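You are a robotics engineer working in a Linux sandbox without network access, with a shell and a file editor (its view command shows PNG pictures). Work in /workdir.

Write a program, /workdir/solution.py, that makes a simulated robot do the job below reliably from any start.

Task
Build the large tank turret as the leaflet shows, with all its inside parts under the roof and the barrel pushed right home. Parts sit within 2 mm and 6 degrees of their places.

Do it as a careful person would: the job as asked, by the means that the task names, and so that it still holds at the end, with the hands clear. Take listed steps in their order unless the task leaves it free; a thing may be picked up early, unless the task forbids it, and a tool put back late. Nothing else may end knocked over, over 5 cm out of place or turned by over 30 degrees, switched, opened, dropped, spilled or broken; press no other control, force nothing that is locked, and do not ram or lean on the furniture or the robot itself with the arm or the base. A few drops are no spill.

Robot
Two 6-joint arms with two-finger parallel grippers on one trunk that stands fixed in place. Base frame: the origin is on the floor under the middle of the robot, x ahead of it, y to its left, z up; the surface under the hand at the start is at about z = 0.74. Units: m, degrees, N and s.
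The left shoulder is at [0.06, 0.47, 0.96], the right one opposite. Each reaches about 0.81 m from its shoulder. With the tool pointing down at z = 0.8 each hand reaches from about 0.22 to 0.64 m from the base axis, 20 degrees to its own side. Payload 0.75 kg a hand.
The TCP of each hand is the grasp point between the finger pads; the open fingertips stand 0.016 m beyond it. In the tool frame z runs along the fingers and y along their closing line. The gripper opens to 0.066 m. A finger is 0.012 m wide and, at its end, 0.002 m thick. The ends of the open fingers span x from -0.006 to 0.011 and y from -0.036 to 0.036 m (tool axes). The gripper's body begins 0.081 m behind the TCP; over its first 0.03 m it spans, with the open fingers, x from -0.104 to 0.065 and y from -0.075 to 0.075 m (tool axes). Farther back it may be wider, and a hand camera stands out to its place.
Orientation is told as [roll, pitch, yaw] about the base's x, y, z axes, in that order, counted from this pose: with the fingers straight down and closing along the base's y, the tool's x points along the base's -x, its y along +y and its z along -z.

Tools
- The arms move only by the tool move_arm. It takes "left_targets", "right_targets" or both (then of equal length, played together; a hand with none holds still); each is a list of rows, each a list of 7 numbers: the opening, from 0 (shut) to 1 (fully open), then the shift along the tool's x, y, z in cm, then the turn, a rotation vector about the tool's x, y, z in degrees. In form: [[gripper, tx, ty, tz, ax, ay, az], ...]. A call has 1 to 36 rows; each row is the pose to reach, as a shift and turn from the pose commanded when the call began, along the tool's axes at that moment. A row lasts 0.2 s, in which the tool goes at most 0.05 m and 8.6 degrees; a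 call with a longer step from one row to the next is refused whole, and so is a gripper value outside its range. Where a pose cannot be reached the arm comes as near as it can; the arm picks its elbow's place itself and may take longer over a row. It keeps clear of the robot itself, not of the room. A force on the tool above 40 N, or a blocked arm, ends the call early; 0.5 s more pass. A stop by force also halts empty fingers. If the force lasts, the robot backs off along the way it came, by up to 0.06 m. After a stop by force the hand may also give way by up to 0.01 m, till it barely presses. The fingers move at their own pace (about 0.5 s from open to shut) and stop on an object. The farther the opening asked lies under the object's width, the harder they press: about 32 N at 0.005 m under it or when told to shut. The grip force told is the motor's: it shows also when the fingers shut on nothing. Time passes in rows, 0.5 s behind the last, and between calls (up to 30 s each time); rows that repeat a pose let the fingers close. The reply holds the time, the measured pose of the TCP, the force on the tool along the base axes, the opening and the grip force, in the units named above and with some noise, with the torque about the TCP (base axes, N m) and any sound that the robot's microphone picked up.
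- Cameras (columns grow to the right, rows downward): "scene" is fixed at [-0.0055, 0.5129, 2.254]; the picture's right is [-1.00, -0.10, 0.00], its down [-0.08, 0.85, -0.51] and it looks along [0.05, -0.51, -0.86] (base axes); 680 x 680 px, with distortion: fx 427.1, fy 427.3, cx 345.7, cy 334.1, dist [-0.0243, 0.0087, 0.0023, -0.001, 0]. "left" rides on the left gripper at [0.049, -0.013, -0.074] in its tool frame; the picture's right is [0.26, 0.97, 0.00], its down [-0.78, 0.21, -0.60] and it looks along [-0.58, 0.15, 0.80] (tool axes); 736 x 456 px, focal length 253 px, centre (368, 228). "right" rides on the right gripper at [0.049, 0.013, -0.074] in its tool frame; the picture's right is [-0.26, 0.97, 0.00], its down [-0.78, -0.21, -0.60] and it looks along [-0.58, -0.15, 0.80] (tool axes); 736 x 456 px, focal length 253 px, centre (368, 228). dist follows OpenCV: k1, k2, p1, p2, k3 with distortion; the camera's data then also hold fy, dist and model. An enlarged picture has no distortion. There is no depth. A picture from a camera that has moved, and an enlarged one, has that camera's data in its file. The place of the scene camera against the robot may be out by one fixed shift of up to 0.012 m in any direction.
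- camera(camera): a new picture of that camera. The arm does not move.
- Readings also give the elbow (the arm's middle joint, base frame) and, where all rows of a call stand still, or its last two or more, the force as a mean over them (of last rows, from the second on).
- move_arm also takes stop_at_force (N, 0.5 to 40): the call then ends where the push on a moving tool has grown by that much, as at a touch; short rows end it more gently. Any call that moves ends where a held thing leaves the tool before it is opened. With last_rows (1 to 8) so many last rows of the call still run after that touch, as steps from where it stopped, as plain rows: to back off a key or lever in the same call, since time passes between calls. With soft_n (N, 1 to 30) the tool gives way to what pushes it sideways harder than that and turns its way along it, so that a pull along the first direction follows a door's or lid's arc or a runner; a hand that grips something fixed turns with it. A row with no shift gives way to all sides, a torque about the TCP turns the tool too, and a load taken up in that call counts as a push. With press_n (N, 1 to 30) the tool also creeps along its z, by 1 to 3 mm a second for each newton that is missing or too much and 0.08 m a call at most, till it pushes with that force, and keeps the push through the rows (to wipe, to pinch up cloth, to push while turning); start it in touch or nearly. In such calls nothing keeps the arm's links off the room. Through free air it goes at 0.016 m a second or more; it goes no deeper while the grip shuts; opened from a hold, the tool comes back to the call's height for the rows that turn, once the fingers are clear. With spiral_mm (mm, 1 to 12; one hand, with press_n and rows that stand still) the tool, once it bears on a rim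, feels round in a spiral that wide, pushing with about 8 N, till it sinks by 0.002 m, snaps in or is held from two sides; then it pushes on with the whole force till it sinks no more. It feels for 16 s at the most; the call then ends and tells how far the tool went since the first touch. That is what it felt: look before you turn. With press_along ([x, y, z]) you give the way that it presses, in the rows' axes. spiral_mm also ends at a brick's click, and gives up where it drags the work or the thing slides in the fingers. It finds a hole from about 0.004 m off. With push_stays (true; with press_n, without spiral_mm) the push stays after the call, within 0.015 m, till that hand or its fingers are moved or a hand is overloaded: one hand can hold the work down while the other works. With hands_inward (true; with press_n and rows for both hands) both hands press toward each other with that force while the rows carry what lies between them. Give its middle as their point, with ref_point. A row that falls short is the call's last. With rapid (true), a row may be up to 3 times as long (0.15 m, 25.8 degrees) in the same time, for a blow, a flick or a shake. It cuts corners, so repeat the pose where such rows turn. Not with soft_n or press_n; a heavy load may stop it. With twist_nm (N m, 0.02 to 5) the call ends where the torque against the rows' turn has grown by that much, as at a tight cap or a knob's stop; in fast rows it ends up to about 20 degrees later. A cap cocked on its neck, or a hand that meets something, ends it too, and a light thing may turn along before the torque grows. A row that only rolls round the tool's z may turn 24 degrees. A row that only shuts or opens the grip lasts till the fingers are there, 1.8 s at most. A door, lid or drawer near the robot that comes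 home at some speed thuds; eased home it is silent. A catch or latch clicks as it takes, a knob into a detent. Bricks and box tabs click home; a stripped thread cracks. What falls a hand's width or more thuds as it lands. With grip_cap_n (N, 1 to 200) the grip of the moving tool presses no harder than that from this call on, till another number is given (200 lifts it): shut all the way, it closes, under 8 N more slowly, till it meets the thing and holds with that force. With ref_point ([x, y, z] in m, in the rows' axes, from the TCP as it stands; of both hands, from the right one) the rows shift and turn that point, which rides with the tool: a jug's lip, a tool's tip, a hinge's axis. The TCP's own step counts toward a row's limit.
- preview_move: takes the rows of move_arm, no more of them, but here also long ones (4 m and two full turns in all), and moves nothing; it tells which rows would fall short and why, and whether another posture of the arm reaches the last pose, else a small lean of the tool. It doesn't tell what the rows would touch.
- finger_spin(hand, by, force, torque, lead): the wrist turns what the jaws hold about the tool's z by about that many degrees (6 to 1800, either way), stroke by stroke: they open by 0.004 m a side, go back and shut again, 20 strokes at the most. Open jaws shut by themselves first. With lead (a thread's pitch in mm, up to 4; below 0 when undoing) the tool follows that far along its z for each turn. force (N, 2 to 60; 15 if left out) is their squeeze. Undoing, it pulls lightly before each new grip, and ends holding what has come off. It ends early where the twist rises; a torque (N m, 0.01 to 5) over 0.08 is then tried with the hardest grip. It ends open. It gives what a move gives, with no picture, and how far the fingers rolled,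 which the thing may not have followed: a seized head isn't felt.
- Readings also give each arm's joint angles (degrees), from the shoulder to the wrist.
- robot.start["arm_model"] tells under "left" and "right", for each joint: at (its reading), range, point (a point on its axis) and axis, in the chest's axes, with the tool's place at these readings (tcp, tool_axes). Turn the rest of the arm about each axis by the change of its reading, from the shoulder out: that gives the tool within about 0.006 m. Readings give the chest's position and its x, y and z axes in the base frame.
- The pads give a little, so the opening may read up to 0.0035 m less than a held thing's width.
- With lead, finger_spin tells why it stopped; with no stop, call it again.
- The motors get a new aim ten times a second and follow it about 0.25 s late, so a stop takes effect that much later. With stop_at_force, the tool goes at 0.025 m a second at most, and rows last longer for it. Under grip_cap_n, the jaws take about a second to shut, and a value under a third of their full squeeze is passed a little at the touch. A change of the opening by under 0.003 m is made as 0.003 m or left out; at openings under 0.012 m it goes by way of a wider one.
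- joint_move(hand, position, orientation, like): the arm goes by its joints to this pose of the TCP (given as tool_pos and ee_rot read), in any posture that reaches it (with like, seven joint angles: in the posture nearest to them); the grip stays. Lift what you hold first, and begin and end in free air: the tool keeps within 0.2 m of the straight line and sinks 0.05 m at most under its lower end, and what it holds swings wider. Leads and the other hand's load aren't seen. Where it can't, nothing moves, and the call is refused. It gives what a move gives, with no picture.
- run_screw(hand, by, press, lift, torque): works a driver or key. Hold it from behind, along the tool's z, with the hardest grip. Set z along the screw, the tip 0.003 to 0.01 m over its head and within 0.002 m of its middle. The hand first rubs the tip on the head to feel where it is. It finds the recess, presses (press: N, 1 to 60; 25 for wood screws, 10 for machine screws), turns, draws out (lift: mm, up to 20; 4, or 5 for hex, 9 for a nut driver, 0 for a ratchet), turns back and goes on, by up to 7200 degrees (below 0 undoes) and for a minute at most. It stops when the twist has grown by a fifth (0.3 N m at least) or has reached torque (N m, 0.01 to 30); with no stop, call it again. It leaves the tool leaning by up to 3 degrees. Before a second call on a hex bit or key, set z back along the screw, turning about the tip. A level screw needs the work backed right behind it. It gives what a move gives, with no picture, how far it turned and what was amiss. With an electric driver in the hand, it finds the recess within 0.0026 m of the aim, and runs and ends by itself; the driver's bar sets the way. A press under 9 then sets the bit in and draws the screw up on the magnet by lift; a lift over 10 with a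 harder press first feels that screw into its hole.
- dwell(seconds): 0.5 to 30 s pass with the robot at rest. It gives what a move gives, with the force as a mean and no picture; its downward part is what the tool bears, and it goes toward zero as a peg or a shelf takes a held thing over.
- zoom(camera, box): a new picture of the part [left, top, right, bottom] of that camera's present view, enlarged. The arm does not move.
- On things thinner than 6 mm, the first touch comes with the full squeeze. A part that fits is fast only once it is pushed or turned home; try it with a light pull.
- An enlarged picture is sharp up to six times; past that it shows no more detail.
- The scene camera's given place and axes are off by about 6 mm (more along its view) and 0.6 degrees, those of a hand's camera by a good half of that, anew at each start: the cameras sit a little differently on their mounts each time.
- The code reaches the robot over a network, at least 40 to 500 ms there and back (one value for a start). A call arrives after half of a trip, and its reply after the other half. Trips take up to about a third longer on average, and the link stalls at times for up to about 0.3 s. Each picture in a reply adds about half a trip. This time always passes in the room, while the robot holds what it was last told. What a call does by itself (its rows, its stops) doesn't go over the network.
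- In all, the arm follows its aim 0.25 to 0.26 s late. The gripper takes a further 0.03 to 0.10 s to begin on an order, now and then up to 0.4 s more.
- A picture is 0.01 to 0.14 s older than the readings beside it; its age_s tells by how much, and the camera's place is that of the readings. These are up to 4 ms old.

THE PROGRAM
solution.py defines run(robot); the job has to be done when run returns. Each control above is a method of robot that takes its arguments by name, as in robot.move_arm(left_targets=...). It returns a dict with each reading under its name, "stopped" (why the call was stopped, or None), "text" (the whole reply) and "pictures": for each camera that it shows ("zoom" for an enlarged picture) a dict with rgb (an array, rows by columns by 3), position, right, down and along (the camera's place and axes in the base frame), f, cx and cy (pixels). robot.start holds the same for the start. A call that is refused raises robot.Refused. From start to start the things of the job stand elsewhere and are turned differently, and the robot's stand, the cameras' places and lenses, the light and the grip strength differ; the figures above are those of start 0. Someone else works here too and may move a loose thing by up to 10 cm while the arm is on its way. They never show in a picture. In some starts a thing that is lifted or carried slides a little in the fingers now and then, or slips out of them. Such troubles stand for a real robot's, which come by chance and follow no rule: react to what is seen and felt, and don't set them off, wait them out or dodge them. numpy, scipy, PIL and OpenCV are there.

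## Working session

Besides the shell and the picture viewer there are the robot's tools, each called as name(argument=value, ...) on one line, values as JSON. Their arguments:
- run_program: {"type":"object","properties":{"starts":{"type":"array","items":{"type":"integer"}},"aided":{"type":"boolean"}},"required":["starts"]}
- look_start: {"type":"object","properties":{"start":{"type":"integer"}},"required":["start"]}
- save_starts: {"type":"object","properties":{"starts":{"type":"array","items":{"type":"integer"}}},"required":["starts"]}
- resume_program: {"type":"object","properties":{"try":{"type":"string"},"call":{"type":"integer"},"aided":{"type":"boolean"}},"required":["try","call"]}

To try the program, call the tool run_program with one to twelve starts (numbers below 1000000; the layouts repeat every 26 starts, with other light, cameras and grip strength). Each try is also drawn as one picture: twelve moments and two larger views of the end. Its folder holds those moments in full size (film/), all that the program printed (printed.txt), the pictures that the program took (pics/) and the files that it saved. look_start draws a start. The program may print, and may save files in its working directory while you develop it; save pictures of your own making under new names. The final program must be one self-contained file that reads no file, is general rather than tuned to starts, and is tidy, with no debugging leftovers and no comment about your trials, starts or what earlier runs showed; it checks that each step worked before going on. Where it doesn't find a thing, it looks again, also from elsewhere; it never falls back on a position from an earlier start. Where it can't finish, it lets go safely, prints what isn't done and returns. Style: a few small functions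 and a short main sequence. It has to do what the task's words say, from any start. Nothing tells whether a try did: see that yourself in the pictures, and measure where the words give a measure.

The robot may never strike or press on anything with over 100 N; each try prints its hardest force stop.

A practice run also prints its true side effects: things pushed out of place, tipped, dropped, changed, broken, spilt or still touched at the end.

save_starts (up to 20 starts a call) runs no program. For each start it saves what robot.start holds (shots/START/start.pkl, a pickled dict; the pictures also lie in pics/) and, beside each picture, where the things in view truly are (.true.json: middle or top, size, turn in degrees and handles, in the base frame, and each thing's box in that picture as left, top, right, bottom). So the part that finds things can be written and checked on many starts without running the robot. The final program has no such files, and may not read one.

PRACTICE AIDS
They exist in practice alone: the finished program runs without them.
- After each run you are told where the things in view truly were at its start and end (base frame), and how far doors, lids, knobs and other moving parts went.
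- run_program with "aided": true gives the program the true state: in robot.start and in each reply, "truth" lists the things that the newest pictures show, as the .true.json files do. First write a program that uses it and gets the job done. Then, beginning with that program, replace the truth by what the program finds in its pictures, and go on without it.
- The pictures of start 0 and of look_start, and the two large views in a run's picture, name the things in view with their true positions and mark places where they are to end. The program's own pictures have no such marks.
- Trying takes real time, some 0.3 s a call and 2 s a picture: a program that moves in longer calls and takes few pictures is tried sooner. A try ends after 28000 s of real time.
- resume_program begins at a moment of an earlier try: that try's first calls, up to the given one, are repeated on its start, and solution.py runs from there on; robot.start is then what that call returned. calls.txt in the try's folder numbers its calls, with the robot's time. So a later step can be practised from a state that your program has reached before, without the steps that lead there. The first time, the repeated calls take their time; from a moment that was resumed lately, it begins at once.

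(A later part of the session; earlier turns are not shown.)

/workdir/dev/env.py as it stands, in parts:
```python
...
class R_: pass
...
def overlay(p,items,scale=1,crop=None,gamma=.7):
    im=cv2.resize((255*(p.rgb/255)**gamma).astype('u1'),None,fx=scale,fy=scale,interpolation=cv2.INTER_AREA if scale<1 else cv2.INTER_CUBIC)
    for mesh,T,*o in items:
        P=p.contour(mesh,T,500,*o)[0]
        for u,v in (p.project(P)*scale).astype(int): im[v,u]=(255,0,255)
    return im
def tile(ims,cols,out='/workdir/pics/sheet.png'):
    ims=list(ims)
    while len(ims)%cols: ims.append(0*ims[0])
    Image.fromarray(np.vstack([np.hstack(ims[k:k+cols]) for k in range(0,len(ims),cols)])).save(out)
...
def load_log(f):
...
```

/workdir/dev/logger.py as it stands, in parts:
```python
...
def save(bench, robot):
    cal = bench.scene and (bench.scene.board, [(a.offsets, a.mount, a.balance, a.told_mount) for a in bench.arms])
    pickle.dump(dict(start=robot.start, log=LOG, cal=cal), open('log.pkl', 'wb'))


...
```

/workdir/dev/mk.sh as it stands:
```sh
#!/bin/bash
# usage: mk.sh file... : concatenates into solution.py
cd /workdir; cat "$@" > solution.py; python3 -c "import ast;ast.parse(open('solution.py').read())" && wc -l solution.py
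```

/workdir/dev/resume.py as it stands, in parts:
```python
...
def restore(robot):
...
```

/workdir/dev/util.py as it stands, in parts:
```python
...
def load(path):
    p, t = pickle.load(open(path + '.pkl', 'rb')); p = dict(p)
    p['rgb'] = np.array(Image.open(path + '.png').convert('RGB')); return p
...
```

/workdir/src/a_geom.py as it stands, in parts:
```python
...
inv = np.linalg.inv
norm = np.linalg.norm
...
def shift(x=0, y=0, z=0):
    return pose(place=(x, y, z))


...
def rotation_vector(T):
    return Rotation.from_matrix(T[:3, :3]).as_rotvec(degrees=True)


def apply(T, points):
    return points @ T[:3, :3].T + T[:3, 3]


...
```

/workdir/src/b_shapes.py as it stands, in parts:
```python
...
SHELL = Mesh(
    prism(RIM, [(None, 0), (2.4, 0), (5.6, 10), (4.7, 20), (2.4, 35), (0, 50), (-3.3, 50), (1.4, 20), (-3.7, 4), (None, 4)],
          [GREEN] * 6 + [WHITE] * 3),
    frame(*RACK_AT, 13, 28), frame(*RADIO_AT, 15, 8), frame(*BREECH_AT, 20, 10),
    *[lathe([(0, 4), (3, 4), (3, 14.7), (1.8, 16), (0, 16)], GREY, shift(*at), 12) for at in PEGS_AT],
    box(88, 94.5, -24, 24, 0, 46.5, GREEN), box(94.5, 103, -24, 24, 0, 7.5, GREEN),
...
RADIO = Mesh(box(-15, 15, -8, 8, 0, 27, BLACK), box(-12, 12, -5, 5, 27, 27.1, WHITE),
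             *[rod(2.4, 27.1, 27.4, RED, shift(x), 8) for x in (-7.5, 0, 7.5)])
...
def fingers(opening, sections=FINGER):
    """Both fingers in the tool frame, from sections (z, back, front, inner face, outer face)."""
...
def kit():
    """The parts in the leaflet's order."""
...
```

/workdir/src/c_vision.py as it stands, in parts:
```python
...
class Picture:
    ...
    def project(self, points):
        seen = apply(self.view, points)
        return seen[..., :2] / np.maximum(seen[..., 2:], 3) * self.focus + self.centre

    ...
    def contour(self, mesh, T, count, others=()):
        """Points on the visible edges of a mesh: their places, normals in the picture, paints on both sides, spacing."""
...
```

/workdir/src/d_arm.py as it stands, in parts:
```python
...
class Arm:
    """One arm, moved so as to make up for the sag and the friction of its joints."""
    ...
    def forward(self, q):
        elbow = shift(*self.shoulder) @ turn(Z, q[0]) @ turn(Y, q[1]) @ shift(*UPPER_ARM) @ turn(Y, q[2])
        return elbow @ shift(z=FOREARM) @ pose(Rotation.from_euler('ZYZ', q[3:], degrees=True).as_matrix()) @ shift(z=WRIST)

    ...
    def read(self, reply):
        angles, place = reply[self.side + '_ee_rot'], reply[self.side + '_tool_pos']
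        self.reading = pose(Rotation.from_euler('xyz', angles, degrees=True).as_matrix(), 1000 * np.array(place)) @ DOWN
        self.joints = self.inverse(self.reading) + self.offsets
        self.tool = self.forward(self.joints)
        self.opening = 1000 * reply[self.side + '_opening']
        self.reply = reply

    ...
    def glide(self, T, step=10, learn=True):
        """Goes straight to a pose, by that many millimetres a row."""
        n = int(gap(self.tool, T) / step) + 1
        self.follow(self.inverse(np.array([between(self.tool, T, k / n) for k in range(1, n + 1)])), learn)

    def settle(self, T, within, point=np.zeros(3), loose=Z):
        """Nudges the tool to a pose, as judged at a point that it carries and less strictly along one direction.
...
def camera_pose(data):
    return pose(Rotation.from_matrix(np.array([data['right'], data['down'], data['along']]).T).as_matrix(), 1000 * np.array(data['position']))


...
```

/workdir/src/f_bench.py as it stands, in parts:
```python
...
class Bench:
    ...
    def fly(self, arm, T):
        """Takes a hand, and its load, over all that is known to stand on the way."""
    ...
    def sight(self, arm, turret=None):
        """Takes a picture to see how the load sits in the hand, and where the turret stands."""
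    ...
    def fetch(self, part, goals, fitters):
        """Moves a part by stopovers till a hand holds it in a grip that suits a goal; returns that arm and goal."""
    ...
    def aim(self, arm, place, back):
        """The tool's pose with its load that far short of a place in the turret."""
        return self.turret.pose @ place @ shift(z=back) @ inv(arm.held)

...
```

View /workdir/pics/sheet.png

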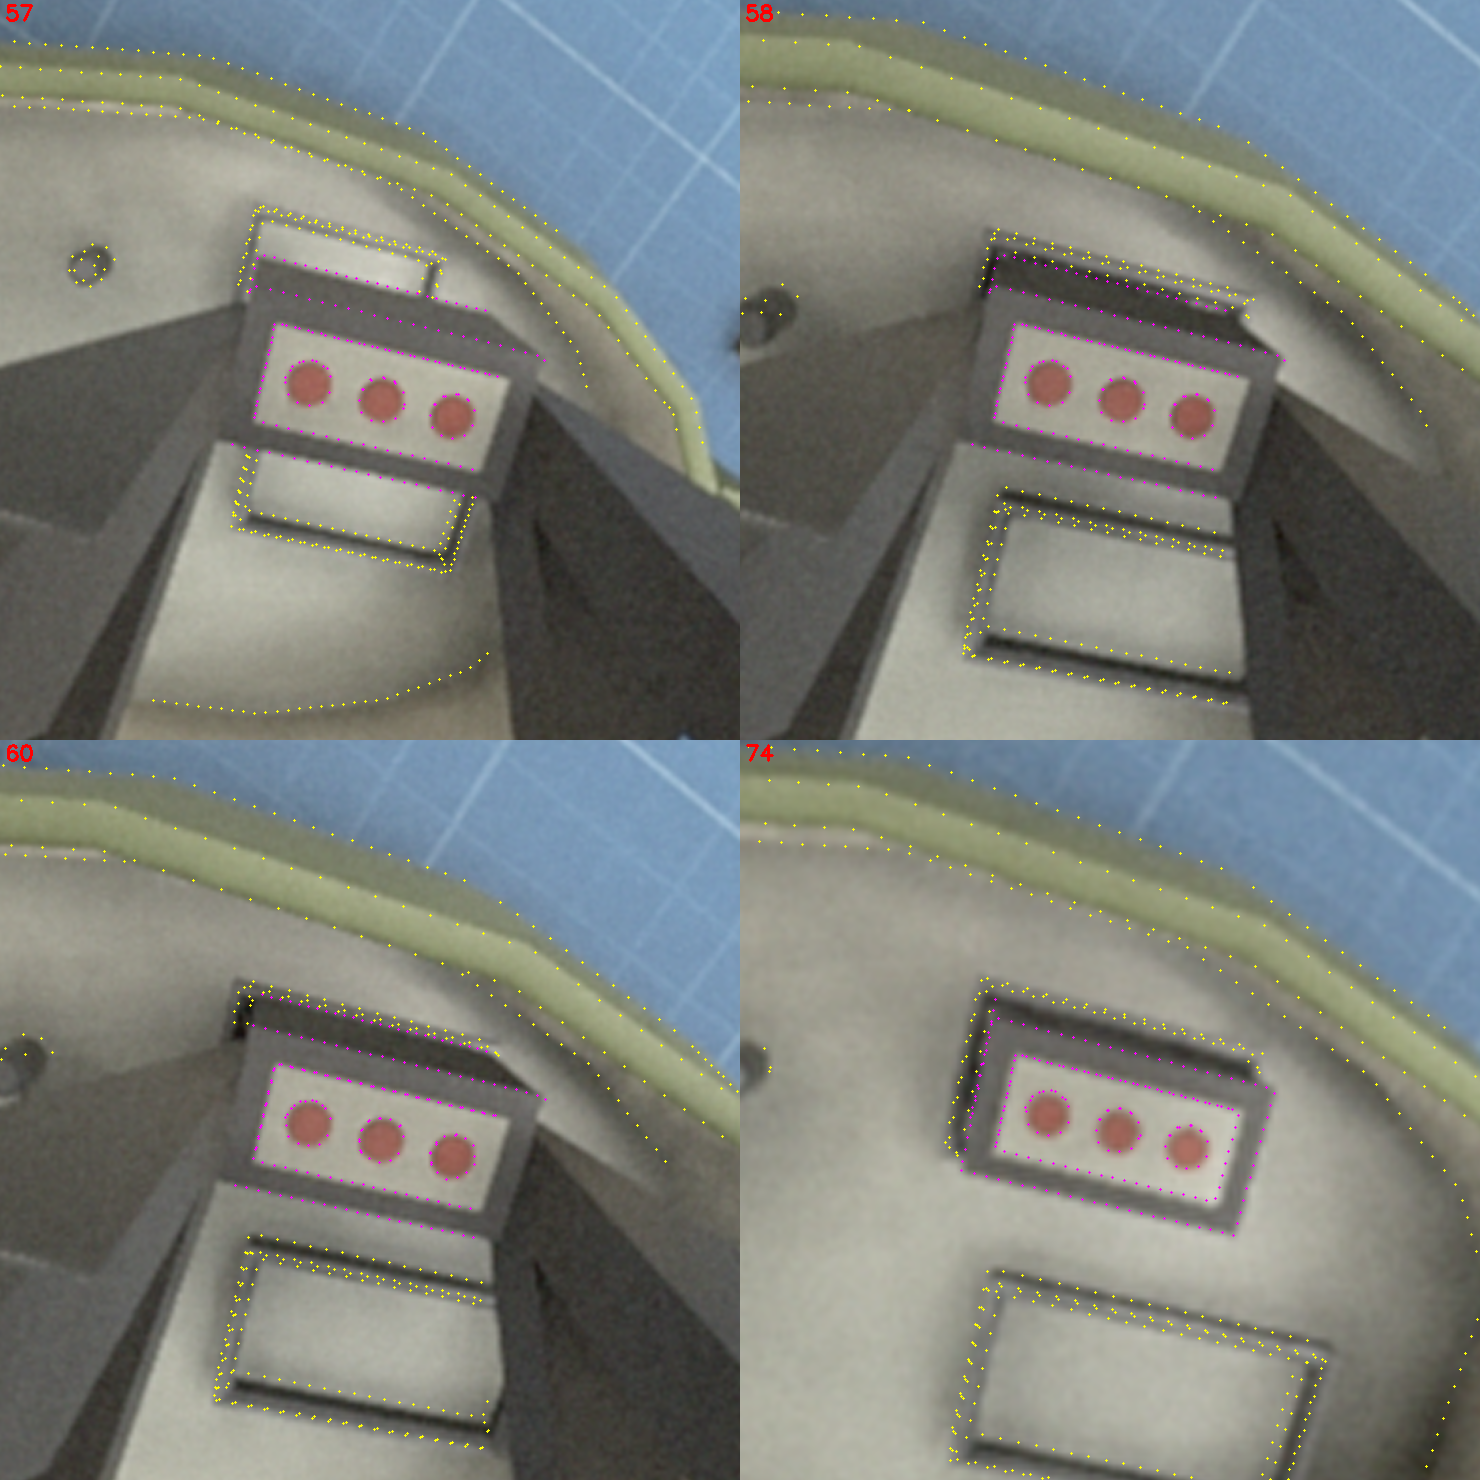

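```bash
cd /workdir/dev && python3 - <<'E'
from env import *
arms,pics,notes,B=load_log('../runs/028_start13')
last=None
for w,k,i in notes:
    if w=='watch': last=k['T']
    if not (57<=i<=60 or 72<=i<=74): continue
    if w=='watch': print(i,'watch move in turret frame',(inv(k['was'])@k['T'])[:3,3],'z',k['T'][2,3]-B[2,3])
    if w in('push','wiggle'): print('   ',w,(last[:3,:3].T@-k['off']).round(1),k.get('force',''))
    if w=='sight': print('  sight',(inv(last)@k['T'])[:3,3],rotation_vector(inv(last)@k['T']), 'tool in turret', (inv(last)@pics[i].tool)[:3,2], (inv(last)@pics[i].tool)[:3,3])
p=pics[60]; T=[k['T'] for w,k,i in notes if w=='watch' and i==60][0]
tile([overlay(p,[(SHELL,T),(fingers(p.opening+1),p.tool)],2)],1)
E
```

```text
57 watch move in turret frame [-0.41  1.01  0.11] z 0.8593473977524582
  sight [27.72 36.62 60.81] [-0.01 -0.45  0.48] tool in turret [ 0.01  0.27 -0.96] [27.52 29.21 94.5 ]
58 watch move in turret frame [ 0.24  0.42 -0.6 ] z 0.2574955138294399
  sight [27.29 36.44 12.13] [-0.49  0.36 -0.02] tool in turret [-0.01  0.27 -0.96] [27.5  29.32 45.88]
    push [1.4 0.1 7.5] [0.8, -2.0, -0.6]
    wiggle [0.1 3.  7.4] 
    push [0.7 1.5 7.4] [-1.9, 2.9, 0.3]
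    wiggle [0.4 2.6 7.4] 
    push [1.2 1.7 7.3] [-0.8, 2.6, 2.7]
    wiggle [0.  3.3 7.4] 
59 watch move in turret frame [ 0.13 -0.29 -0.07] z 0.18737521297953208
  sight [27.97 38.72 14.56] [ 0.07 -0.22  0.43] tool in turret [ 0.    0.27 -0.96] [27.91 31.25 48.23]
    push [2.2 0.6 7.9] [-1.9, 3.0, 1.0]
    wiggle [0.5 1.9 7.5] 
    push [1.6 1.8 7.5] [-0.2, -0.9, 2.1]
    wiggle [0.3 2.6 7.4] 
    push [0.9 2.4 7.6] [-2.4, 4.0, 1.1]
    wiggle [0.3 2.8 7.5] 
60 watch move in turret frame [0.43 0.25 0.27] z 0.4595865307459235
  sight [28.26 38.25 13.63] [-0.13 -0.22  0.16] tool in turret [ 0.    0.27 -0.96] [28.18 30.94 47.33]
    push [1.2 0.5 7.6] [-0.8, 2.1, 0.0]
    wiggle [1.  1.8 7.5] 
    push [1.5 1.8 7.3] [0.8, -0.9, 1.6]
    wiggle [0.7 2.8 7.5] 
    push [1.4 1.8 7.2] [-1.3, 1.7, 0.5]
    wiggle [0.6 2.6 7.2] 
72 watch move in turret frame [0.06 0.02 0.19] z 0.6542126510346407
  sight [26.62 37.11 13.7 ] [-0.53 -0.1  -0.27] tool in turret [ 0.    0.28 -0.96] [26.49 30.95 46.65]
    push [0.1 0.9 6.9] [-2.8, 4.4, 0.3]
    wiggle [-0.8  2.8  6.9] 
    push [0.7 2.  6.9] [0.2, -0.6, 2.0]
    wiggle [0.1 2.7 7. ] 
    push [0.6 2.5 7. ] [0.6, -1.5, 1.8]
    wiggle [-0.8  2.9  7.1] 
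73 watch move in turret frame [ 0.48  0.2  -0.31] z 0.33856955692431256
  sight [29.4  38.27 15.33] [-0.    0.05  0.16] tool in turret [-0.    0.29 -0.96] [29.38 31.84 48.21]
    push [ 0.5 -0.8  6.3] [0.0, -2.2, -0.9]
    push [ 1.2 -0.4  6. ] [1.9, -4.1, 4.8]
    wiggle [-1.   0.2  2.8] 
    push [0.9 0.7 0.8] [0.9, -0.1, 0.5]
    push [0.9 0.7 0.9] [0.7, -2.2, -0.7]
    push [1.1 0.7 0.8] [3.4, -4.3, 1.5]
74 watch move in turret frame [1.01 2.99 0.1 ] z 0.43984743768032786
```

View /workdir/pics/sheet.png

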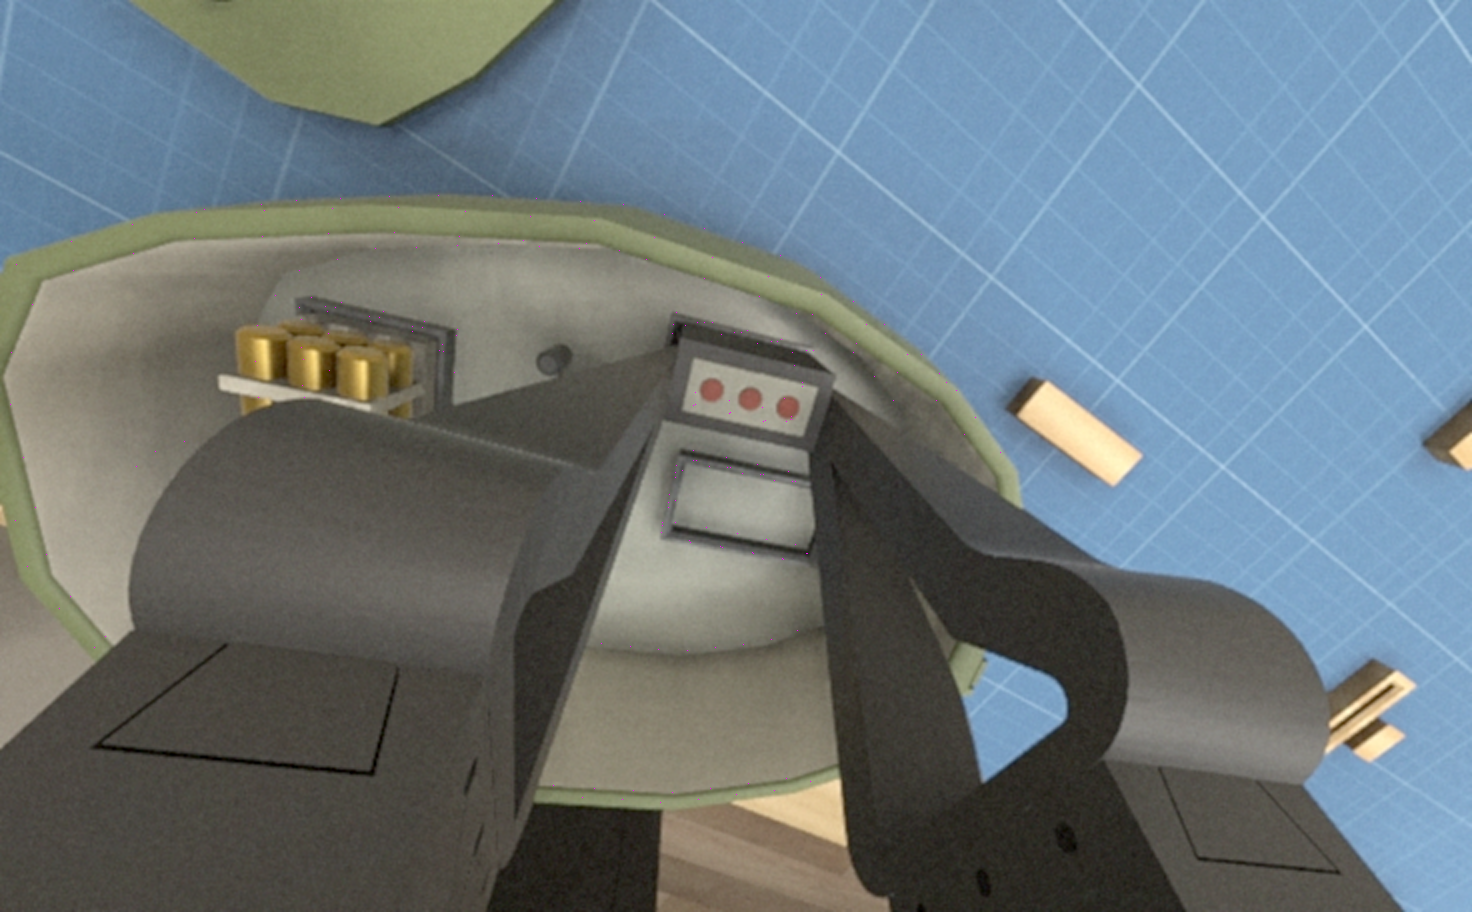

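```bash
cd /workdir && cat > dev/x_map.py <<'E'


def run(robot):
    bench = restore(robot)
    try:
        part = bench.scene.parts[1]
        arm, T = bench.fetch(part, bench.turret.pose @ part.places, bench.arms[:1])
        place = inv(bench.turret.pose) @ T
        bench.fly(arm, bench.aim(arm, place, 56)); bench.sight(arm, bench.turret)
        for d in [(0, 0), (0, -1), (0, -2), (0, -3), (0, -4), (0, 1), (0, 2), (-1, -1), (-2, -1), (-3, -1), (1, -1), (2, -1), (0, 0), (-1, 0), (-1, -2)]:
            P = shift(*d) @ place
            arm.glide(bench.aim(arm, P, part.sink + 4), 5); bench.sight(arm, bench.turret)
            arm.settle(bench.aim(arm, P, part.sink + 3), .5, arm.held[:3, 3])
            out = []
            for back in (part.sink + 1, part.sink - 1, part.sink - 3):
                arm.glide(bench.aim(arm, P, back), 2, learn=False)
                out.append((inv(bench.turret.pose) @ arm.tool @ arm.held)[:3, 3] - place[:3, 3])
            bench.sight(arm, bench.turret)
            print(d, *out, 'seen', (inv(bench.turret.pose) @ arm.tool @ arm.held)[:3, 3] - place[:3, 3])
    finally:
        save(bench, robot)
E
python3 dev/resume.py 028_start13 radio x_map
```

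```text
1369 solution.py
call 260
```

resume_program(try="028_start13", call=260, aided=true)

```text
start 13: the program ran to its end; ended at 932 s after 180 calls; force stops 0; side effects: cast radio is still touched; picture: runs/030_start13/film.png
truly, at the start (base frame, m): model breech middle [0.293, 0.345, 0.766], turned 118.0 degrees; model radio middle [0.408, 0.318, 0.761], turned 87.0 degrees; stowage rack middle [0.369, -0.05, 0.763], turned 29.0 degrees; round turret seat middle [0.327, 0.156, 0.761], turned -25.0 degrees; round turret seat middle [0.294, 0.041, 0.761], turned -113.0 degrees; turret roof middle [0.465, 0.211, 0.76], turned -4.0 degrees; turret cupola middle [0.4, -0.427, 0.759], turned 91.0 degrees; wide cupola hatch middle [0.456, -0.274, 0.758], turned 169.0 degrees; small roof hatch middle [0.523, -0.194, 0.757], turned 159.0 degrees; turret mantlet middle [0.279, -0.187, 0.759], turned 16.0 degrees; model barrel middle [0.323, -0.213, 0.764], turned -90.0 degrees; large turret shell middle [0.49, -0.001, 0.773], turned -90.0 degrees; turret project board middle [0.435, -0.05, 0.752], turned -90.0 degrees; turret leaflet middle [0.698, -0.03, 0.873], turned -90.0 degrees
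truly, at the end (base frame, m): model breech middle [0.293, 0.345, 0.766], turned 118.0 degrees; model radio middle [0.381, 0.094, 0.77], turned -71.0 degrees; stowage rack middle [0.319, 0.159, 0.767], turned 110.0 degrees; round turret seat middle [0.474, 0.309, 0.761], turned -119.0 degrees; turret roof middle [0.465, 0.211, 0.76], turned -4.0 degrees; turret cupola middle [0.4, -0.427, 0.759], turned 91.0 degrees; wide cupola hatch middle [0.456, -0.274, 0.758], turned 169.0 degrees; small roof hatch middle [0.523, -0.194, 0.757], turned 159.0 degrees; turret mantlet middle [0.279, -0.187, 0.759], turned 16.0 degrees; model barrel middle [0.323, -0.213, 0.764], turned -90.0 degrees; large turret shell middle [0.339, 0.104, 0.773], turned -70.0 degrees; turret project board middle [0.435, -0.05, 0.752], turned -90.0 degrees; turret leaflet middle [0.698, -0.03, 0.873], turned -90.0 degrees
(0, 0) [-0.5  0.7  7.4] [1.2 0.7 7.4] [1.1 0.7 7.5] seen [1.3 0.4 7.7]
(0, -1) [-1.5 -0.7  7.1] [-0.2 -0.9  6.4] [ 0.8 -1.2  5.9] seen [ 0.7 -1.7  5.8]
(0, -2) [-0.4 -2.1  7.4] [-0.3 -2.   6.6] [ 0.1 -1.7  5.7] seen [-0.2 -1.9  5.4]
(0, -3) [ 1.7 -2.9  8.3] [-1.2 -2.3  5.3] [ 0.3 -2.1  5.5] seen [ 0.  -2.4  5.4]
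(0, -4) [ 1.6 -3.7  8.2] [ 0.3 -4.2  6.8] [ 2.1 -3.7  6.9] seen [ 0.8 -3.7  5.3]
(0, 1) [0.3 0.2 7.7] [-0.2  1.6  7.7] [1.9 2.  7.6] seen [1.5 1.9 7.2]
(0, 2) [-1.4  1.5  7.6] [0.4 1.9 7.7] [1.8 1.8 7.6] seen [1.4 1.7 7.6]
(-1, -1) [-1.5 -1.4  7.1] [-0.8 -2.2  5.2] [-0.  -2.4  3. ] seen [-0.9 -2.6  2.6]
(-2, -1) [-2.1 -1.6  7.5] [-1.6 -1.2  6.4] [-1.4 -1.9  5.6] seen [-0.8 -2.4  5.2]
(-3, -1) [-3.3 -2.   7.2] [-1.9 -1.9  6.3] [-1.2 -2.2  5.5] seen [-1.3 -2.2  5.4]
(1, -1) [-0.4  0.1  8.1] [0.8 0.1 7.5] [1.3 0.1 7.3] seen [1.5 0.2 7.3]
(2, -1) [ 2.1 -2.2  7.7] [ 2.6 -0.7  7.6] [ 3.1 -0.3  7.4] seen [ 3.1 -0.2  7.4]
(0, 0) [-0.3 -0.8  7.4] [ 0.7 -1.1  6.4] [ 1.2 -0.8  6.4] seen [ 0.2 -1.2  6.5]
(-1, 0) [-0.1 -1.7  6.3] [-0.6 -1.2  5.7] [-0.2 -1.8  5.2] seen [-0.5 -2.4  4.7]
(-1, -2) [-0.3 -3.4  8.6] [-0.3 -3.   6.7] [ 0.5 -2.7  5.7] seen [ 0.4 -2.5  5.4]
```

```bash
cd /workdir/dev && python3 - <<'E'
from env import *
arms,pics,notes,B=load_log('../runs/030_start13')
for w,k,i in notes:
    if w=='watch': last=k['T']
    if w=='sight' and i in(1,2,16,17,18): print(i,'  sight',(inv(last)@k['T'])[:3,3],rotation_vector(inv(last)@k['T']),rotation_vector(last), last[2,3]-B[2,3])
p=pics[17]; 
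def crop(p,c,half,px=740):
    c=p.project(c); r=half; s=px/(2*r); M=np.array([[s,0,px/2-s*(c[0]-.5)-.5],[0,s,px/2-s*(c[1]-.5)-.5]])
    return cv2.warpAffine((255*(p.rgb/255)**.55).astype('u1'),M,(px,px),flags=cv2.INTER_CUBIC),lambda P:(p.project(P)-c)*s+px/2
ims=[]
for i in (16,17):
    p=pics[i]; S=[k['T'] for w,k,j in notes if w=='watch' and j==i][0]; R=[k['T'] for w,k,j in notes if w=='sight' and j==i][0]
    im,f=crop(p,apply(R,np.array([0,0,5.])),75); ims.append(im.copy())
    for (m,T,o,col) in ((SHELL,S,[(RADIO,R)],(255,255,0)),(RADIO,R,[(SHELL,S)],(255,0,255))):
        for u,v in f(p.contour(m,T,4000 if m is SHELL else 400,o)[0]): cv2.circle(im,(int(u),int(v)),1,col,-1)
    ims.append(im)
tile(ims,2)
E
```

```text
1   sight [27.65 36.25 60.59] [-0.08 -0.49  0.22] [ -0.27   0.31 -71.06] 0.47293899156568386
2   sight [26.21 37.77 14.39] [-0.31  0.41  0.29] [ -0.19   0.02 -71.1 ] 0.22889245634496547
16   sight [26.31 36.73 15.24] [-0.26  0.4  -0.08] [ -0.21  -0.16 -71.22] 0.3021901843954993
17   sight [27.5  35.99  7.18] [-0.12 -0.28  0.16] [  0.06  -0.24 -71.42] 0.5758319638243847
18   sight [30.2  36.3  15.54] [ 0.01 -0.28 -0.47] [ -0.06  -0.03 -70.85] 0.0884532933915807
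```

View /workdir/pics/sheet.png

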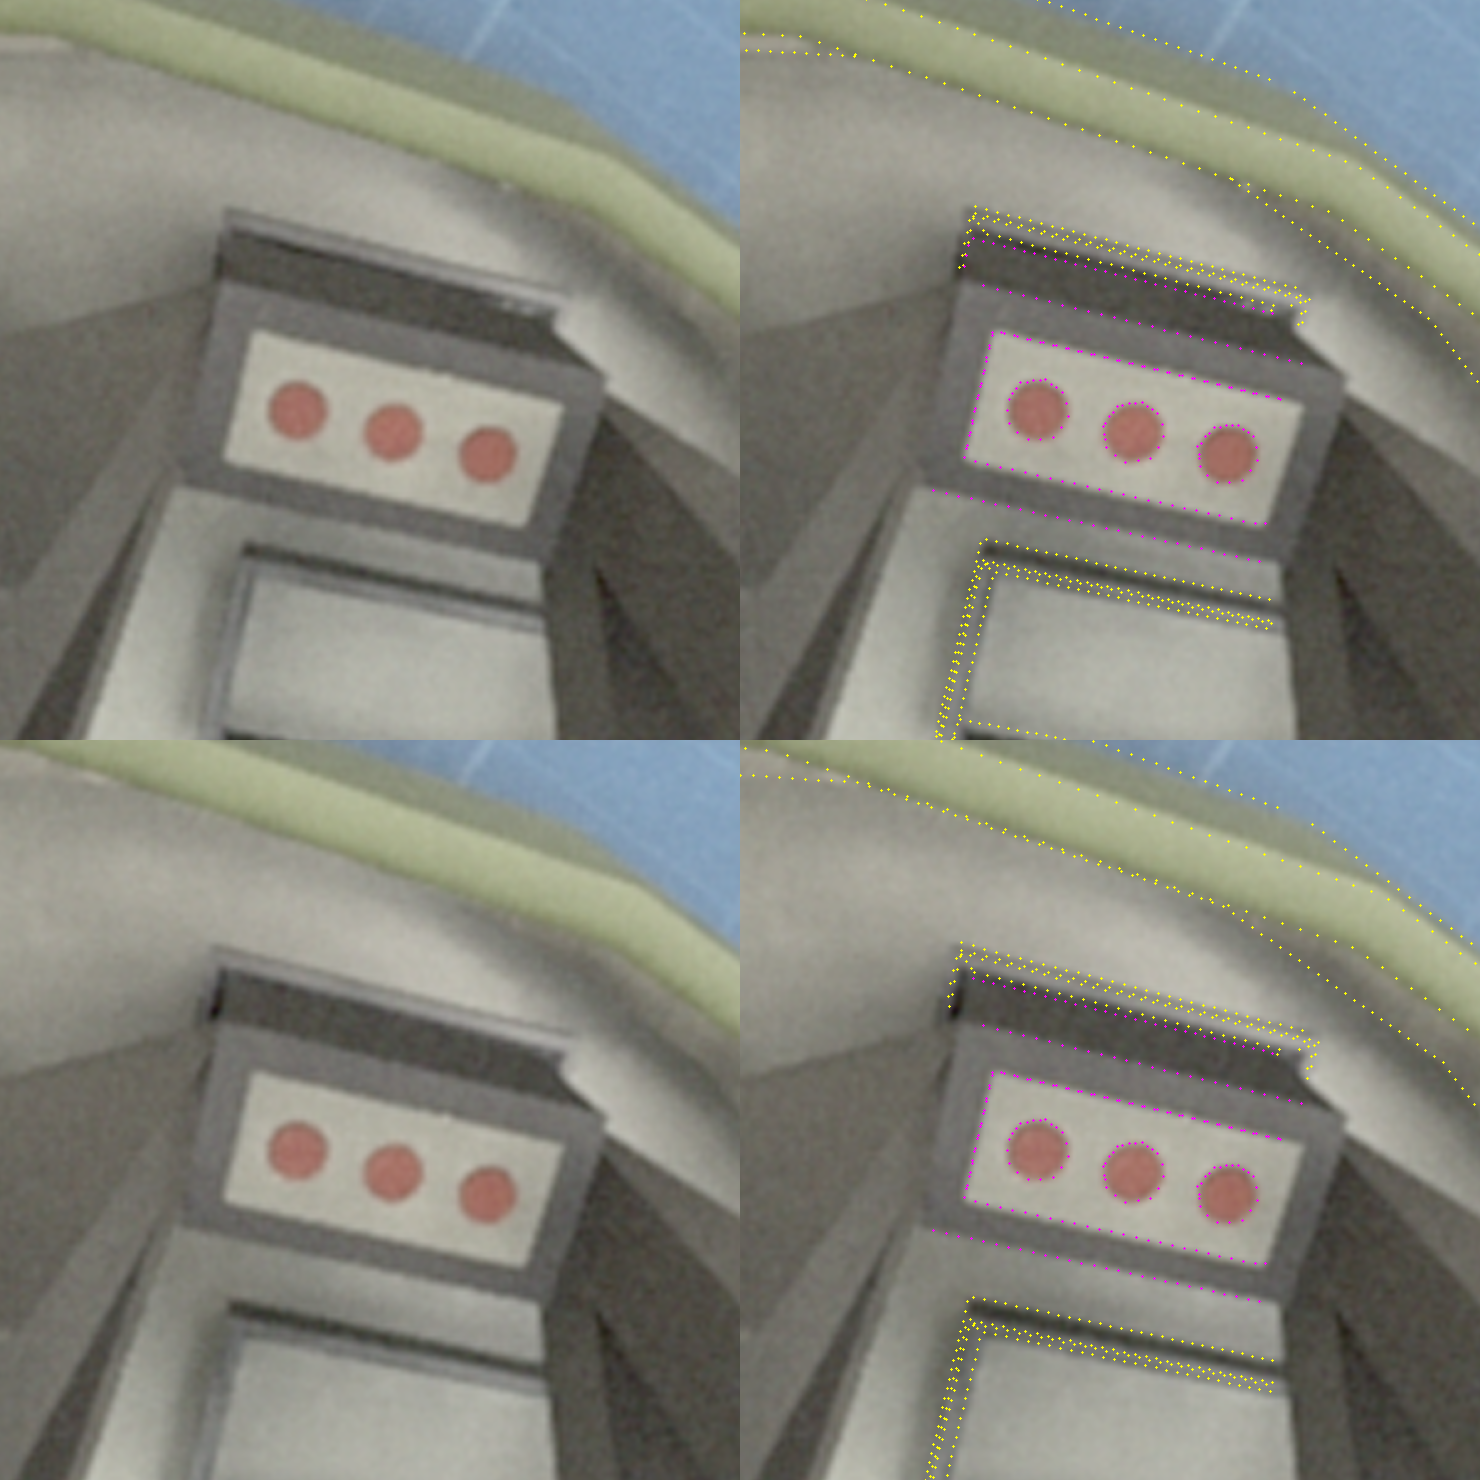

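```bash
cd /workdir/dev && python3 - <<'E'
from env import *
for f in ('030_start13','028_start13','028_start5','028_start2','028_start21','027_start2'):
    L=pickle.load(open(f'../runs/{f}/log.pkl','rb')); r=R_(); r.start=L['start']; arms=[Arm(r,s) for s in ('left','right')]
    for a,c in zip(arms,L['cal'][1]): a.offsets,a.mount,a.balance,a.told_mount=c
    for a in arms:
        D=[]
        for what,k in L['log']:
            if what=='picture' and k['side']==a.side:
                a.read(k['reply']); M=inv(a.reading)@camera_pose(k['data'])@inv(a.told_mount); D.append(np.r_[M[:3,3],rotation_vector(M)])
        if D: print(f,a.side,'median',np.median(D,0),'sd',np.std(D,0),a.told_mount[:3,3])
E
```

```text
030_start13 left median [ 2.25  0.58  0.15 -0.1  -0.02 -0.01] sd [0.31 0.41 0.18 0.09 0.04 0.03] [ 47.36 -12.82 -74.01]
028_start13 left median [ 0.65  0.69 -0.12 -0.06 -0.03 -0.  ] sd [0.87 0.63 0.23 0.06 0.08 0.04] [ 47.36 -12.82 -74.01]
028_start13 right median [-0.1   0.28  0.02 -0.03  0.04  0.05] sd [0.63 0.51 0.16 0.05 0.04 0.04] [ 48.69  11.72 -74.08]
028_start5 left median [-0.52  1.33  0.11 -0.06 -0.01  0.04] sd [0.76 0.77 0.22 0.07 0.07 0.04] [ 48.37 -14.05 -74.27]
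028_start5 right median [-0.16  0.23 -0.05  0.02  0.05  0.05] sd [0.32 0.58 0.36 0.05 0.05 0.03] [ 49.6   12.69 -74.14]
028_start2 left median [-0.28 -0.15 -0.17 -0.01 -0.01 -0.  ] sd [0.46 0.66 0.21 0.06 0.06 0.03] [ 49.15 -13.45 -73.98]
028_start2 right median [-0.43  0.14  0.2   0.02 -0.07 -0.03] sd [0.33 0.46 0.19 0.05 0.04 0.03] [ 49.39  13.5  -74.24]
028_start21 left median [-0.75 -0.24 -0.12  0.1  -0.07 -0.05] sd [0.82 0.84 0.22 0.06 0.08 0.03] [ 50.18 -13.53 -73.71]
028_start21 right median [-0.82 -0.14 -0.07 -0.   -0.07  0.04] sd [0.69 0.95 0.24 0.05 0.06 0.04] [ 49.29  13.96 -74.2 ]
027_start2 left median [-0.44 -0.1  -0.17  0.    0.03 -0.03] sd [0.78 0.51 0.2  0.08 0.1  0.05] [ 49.15 -13.45 -73.98]
027_start2 right median [-0.74  0.14  0.2   0.04 -0.06 -0.02] sd [0.58 0.5  0.26 0.06 0.09 0.03] [ 49.39  13.5  -74.24]
```

```bash
cd /workdir/dev && cat > t_told.py <<'E'
from env import *
for f in ('028_start13','028_start5','028_start2','028_start21'):
    L=pickle.load(open(f'../runs/{f}/log.pkl','rb')); r=R_(); r.start=L['start']; arms=[Arm(r,s) for s in ('left','right')]
    for a in arms:
        A=[];b=[];A2=[];b2=[];J=[];Q=[]
        for what,k in L['log']:
            if what=='picture' and k['side']==a.side:
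                a.read(k['reply']); C=camera_pose(k['data']); R=a.reading
                A.append(np.c_[np.eye(3),R[:3,:3]]); b.append(C[:3,3]-R[:3,3])
                b2.append(rotation_vector(C@inv(R@a.told_mount)))
                j=np.delete(k['reply'][a.side+'_joint angles'],2)*np.array([-a.sign, 1, 1, -a.sign, 1, -a.sign])
                J.append(R[:3,3]-a.forward(j)[:3,3]); Q.append(C[:3,3]-apply(a.forward(j),np.array([49,-13*a.sign,-74])))
        A=np.concatenate(A); x=np.linalg.lstsq(A,np.concatenate(b),rcond=None)[0]; res=(np.concatenate(b)-A@x).reshape(-1,3)
        y=np.linalg.lstsq(A,np.concatenate(b2),rcond=None)[0]; res2=(np.concatenate(b2)-A@y).reshape(-1,3)
        print(f,a.side,'base',x[:3],'tool',x[3:],'sd',res.std(0),'| rot',y,res2.std(0)); print('     reading-fk',np.mean(J,0),np.std(J,0),' cam-fk',np.mean(Q,0),np.std(Q,0))
E
python3 t_told.py
```

```text
028_start13 left base [ 1.14 -0.02  0.32] tool [ 48.56 -12.88 -73.79] sd [0.2  0.21 0.2 ] | rot [-0.02 -0.01  0.01 -0.06 -0.02  0.  ] [0.07 0.07 0.04]
     reading-fk [-0.27  0.25  0.45] [0.26 0.29 0.3 ]  cam-fk [1.01 0.06 0.52] [0.39 0.35 0.32]
028_start13 right base [ 0.05 -1.07  0.11] tool [ 48.61  12.78 -73.95] sd [0.15 0.19 0.15] | rot [-0.01 -0.01  0.01 -0.04  0.03  0.06] [0.05 0.05 0.04]
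     reading-fk [-0.22 -0.18  0.45] [0.26 0.23 0.34]  cam-fk [ 0.06 -1.34  0.48] [0.29 0.31 0.34]
028_start5 left base [ 0.13 -1.11  0.19] tool [ 48.58 -12.89 -73.93] sd [0.21 0.19 0.17] | rot [-0.03 -0.06 -0.01 -0.03  0.01  0.04] [0.06 0.05 0.04]
     reading-fk [-0.31  0.14  0.48] [0.25 0.28 0.31]  cam-fk [-0.08 -1.1   0.56] [0.35 0.42 0.32]
028_start5 right base [-1.16 -0.13  0.03] tool [ 48.48  12.9  -74.05] sd [0.19 0.15 0.17] | rot [-0.03 -0.07  0.03 -0.01  0.11  0.07] [0.03 0.03 0.03]
     reading-fk [-0.33 -0.22  0.41] [0.31 0.26 0.31]  cam-fk [-1.11 -0.31  0.53] [0.28 0.34 0.37]
028_start2 left base [-0.59 -0.72  0.12] tool [ 48.54 -12.85 -74.02] sd [0.25 0.17 0.17] | rot [ 0.04  0.03  0.09  0.02 -0.03  0.07] [0.05 0.05 0.03]
     reading-fk [-0.27  0.25  0.43] [0.26 0.26 0.34]  cam-fk [-0.6  -0.46  0.52] [0.4  0.32 0.28]
028_start2 right base [-0.66  0.56  0.49] tool [ 48.65  12.88 -73.5 ] sd [0.12 0.15 0.19] | rot [ 0.07  0.08  0.08  0.11 -0.1   0.04] [0.03 0.03 0.02]
     reading-fk [-0.25 -0.08  0.41] [0.3  0.18 0.21]  cam-fk [-0.63  0.53  0.42] [0.32 0.21 0.3 ]
028_start21 left base [-0.97 -0.67 -0.19] tool [ 49.04 -12.97 -73.93] sd [0.17 0.13 0.17] | rot [ 0.06  0.04  0.05  0.12 -0.09  0.01] [0.05 0.06 0.03]
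     reading-fk [-0.27  0.32  0.4 ] [0.24 0.27 0.3 ]  cam-fk [-1.25 -0.35  0.11] [0.22 0.22 0.34]
028_start21 right base [-0.76  1.01  0.29] tool [ 48.53  12.83 -73.8 ] sd [0.16 0.19 0.13] | rot [ 0.06  0.04  0.07  0.05 -0.08  0.1 ] [0.03 0.02 0.03]
     reading-fk [-0.25 -0.2   0.39] [0.21 0.35 0.21]  cam-fk [-0.76  0.87  0.44] [0.34 0.43 0.26]
```

```bash
cd /workdir/dev && cat > events.py <<'E'
"one line per part and all that was unusual"
from env import *
K={p.name:p for p in kit()}
def d(k,m=np.zeros(3)): return norm(apply(k['T'],m)-apply(k['was'],m)),norm(rotation_vector(k['T']@inv(k['was'])))
for f in sys.argv[1:]:
    L=pickle.load(open(f+'/log.pkl','rb')); i=-1; out=f.split('/')[-1]+':'; 
    for w,k in L['log']:
        if w=='picture': i+=1
        elif w=='part': out+=f"\n  {k['part']}@{k['call']}:"
        elif w=='site': out+=f" site{k['cost']:.0f}"
        elif w=='search' and k['score']<.3: out+=f" search#{i}({k['part']}>{k['best']} {k['score']:.2f})"
        elif w in('pick','sight','check'):
            a,b=d(k,K[k['part']].mesh.middle); b*=K[k['part']].turns<10
            if w=='pick': out+=' P' if k['part'] in out.split('\n')[-1][:14] else ' P('+k['part']+')'
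            if a>(1.3 if w=='check' else 4) or b>(3 if w=='check' else 5) or k['score']<.28: out+=f" {w}#{i}[{a:.1f}mm {b:.0f}deg s{k['score']:.2f}]"
        elif w=='watch':
            a,b=d(k)
            if (a>3 or k['score']<.3) and k['score']>0: out+=f" watch#{i}[{a:.0f}mm s{k['score']:.2f}]"
        elif w=='wiggle': out+='w'
        elif w=='insert': out+=f" I{k['short']:.1f} "
        elif w=='shove': out+=f" {k['short']:.0f}/{k['given']:.0f}"
        elif w=='trouble': out+=f" !!#{i} {k['text'][:75]}!!"
    print(out)
E
python3 events.py ../runs/028_start{21,2,5} | cut -c1-700
```

```text
028_start21: site0 P(shell) sight#27[6.3mm 3deg s0.45]
  rack@94: P sight#29[2.1mm 6deg s0.31] sight#30[0.3mm 0deg s0.17] I0.2  check#31[0.7mm 3deg s0.26]
  radio@131: Pw I0.1 
  seat@156: P I-0.6 
  seat@184: Pw I0.0 
  breech@208: Pw I0.5  check#47[0.8mm 4deg s0.38]
  mantlet@230: P P I-0.1 
  roof@282: P I0.2 
  small hatch@307: P !!#58 the fingers did not close on the small hatch!! P !!#59 the fingers did not close on the small hatch!! P !!#60 the fingers did not close on the small hatch!! P !!#61 the fingers did not close on the small hatch!! P !!#62 the fingers did not close on the small hatch!! P !!#63 the fingers did not close on the small hatch!!
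028_start2: site0 P(shell) sight#27[6.5mm 4deg s0.55]
  rack@88: P sight#30[0.2mm 0deg s0.21] I-0.6  check#31[0.4mm 2deg s0.26]
  radio@112: Pw I-0.3 
  seat@140: P I-1.0 
  seat@166: P P I-0.7 
  breech@211: P I-0.3 
  mantlet@238: !!#49 there is no way to take the mantlet!! !!#49 there is no way to take the mantlet!! !!#49 there is no way to take the mantlet!! !!#49 there is no way to take the mantlet!! !!#49 there is no way to take the mantlet!! !!#49 there is no way to take the mantlet!!
028_start5: site6 P(radio) P(seat) P(shell) sight#31[9.7mm 2deg s0.49]
  rack@128: P P sight#35[4.3mm 2deg s0.33] sight#36[0.1mm 0deg s0.24]www I0.7 
  radio@195: P I-0.3 
  seat@230: P P pick#44[10.5mm 0deg s0.61] Pw I0.1 
  seat@316: Pw I-0.1  watch#52[5mm s0.35]
  breech@353: Pwww I1.0 
  mantlet@392: P P pick#59[5.3mm 1deg s0.83] sight#60[5.3mm 9deg s0.29]wwwwww I10.9  watch#62[5mm s0.05] sight#62[7.1mm 11deg s0.30]wwwww I5.6  watch#63[1mm s0.04] sight#63[4.0mm 10deg s0.46]wwwwww I0.8  watch#64[4mm s0.07] check#64[1.8mm 3deg s0.38]
  roof@526: Pwww I6.6 www I6.6 www I6.5 ww I6.6 www I6.7  !!#71 the roof does not go in!! Pwww I6.3 www I6.4 www I6.3 www I6.5 www I6.4  !!#78 the roof does not go in!! Pwww I6.3 www I6.1 ww I6.3 www I6.1 www I6.3  !!#85 the roof does not go in!! P !!#86 the left arm was stopped: stopped in row 7 (left hand): the held thing left!! Pwww I6.2 www I6.4 www I6.3 www I6.3 www I6.3  !!#108 the roof does not go in!! Pwww I6.3 www I6.3 www I6.2 www I6.4 www I6.3  !!#115 the roof does not go in!!
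```

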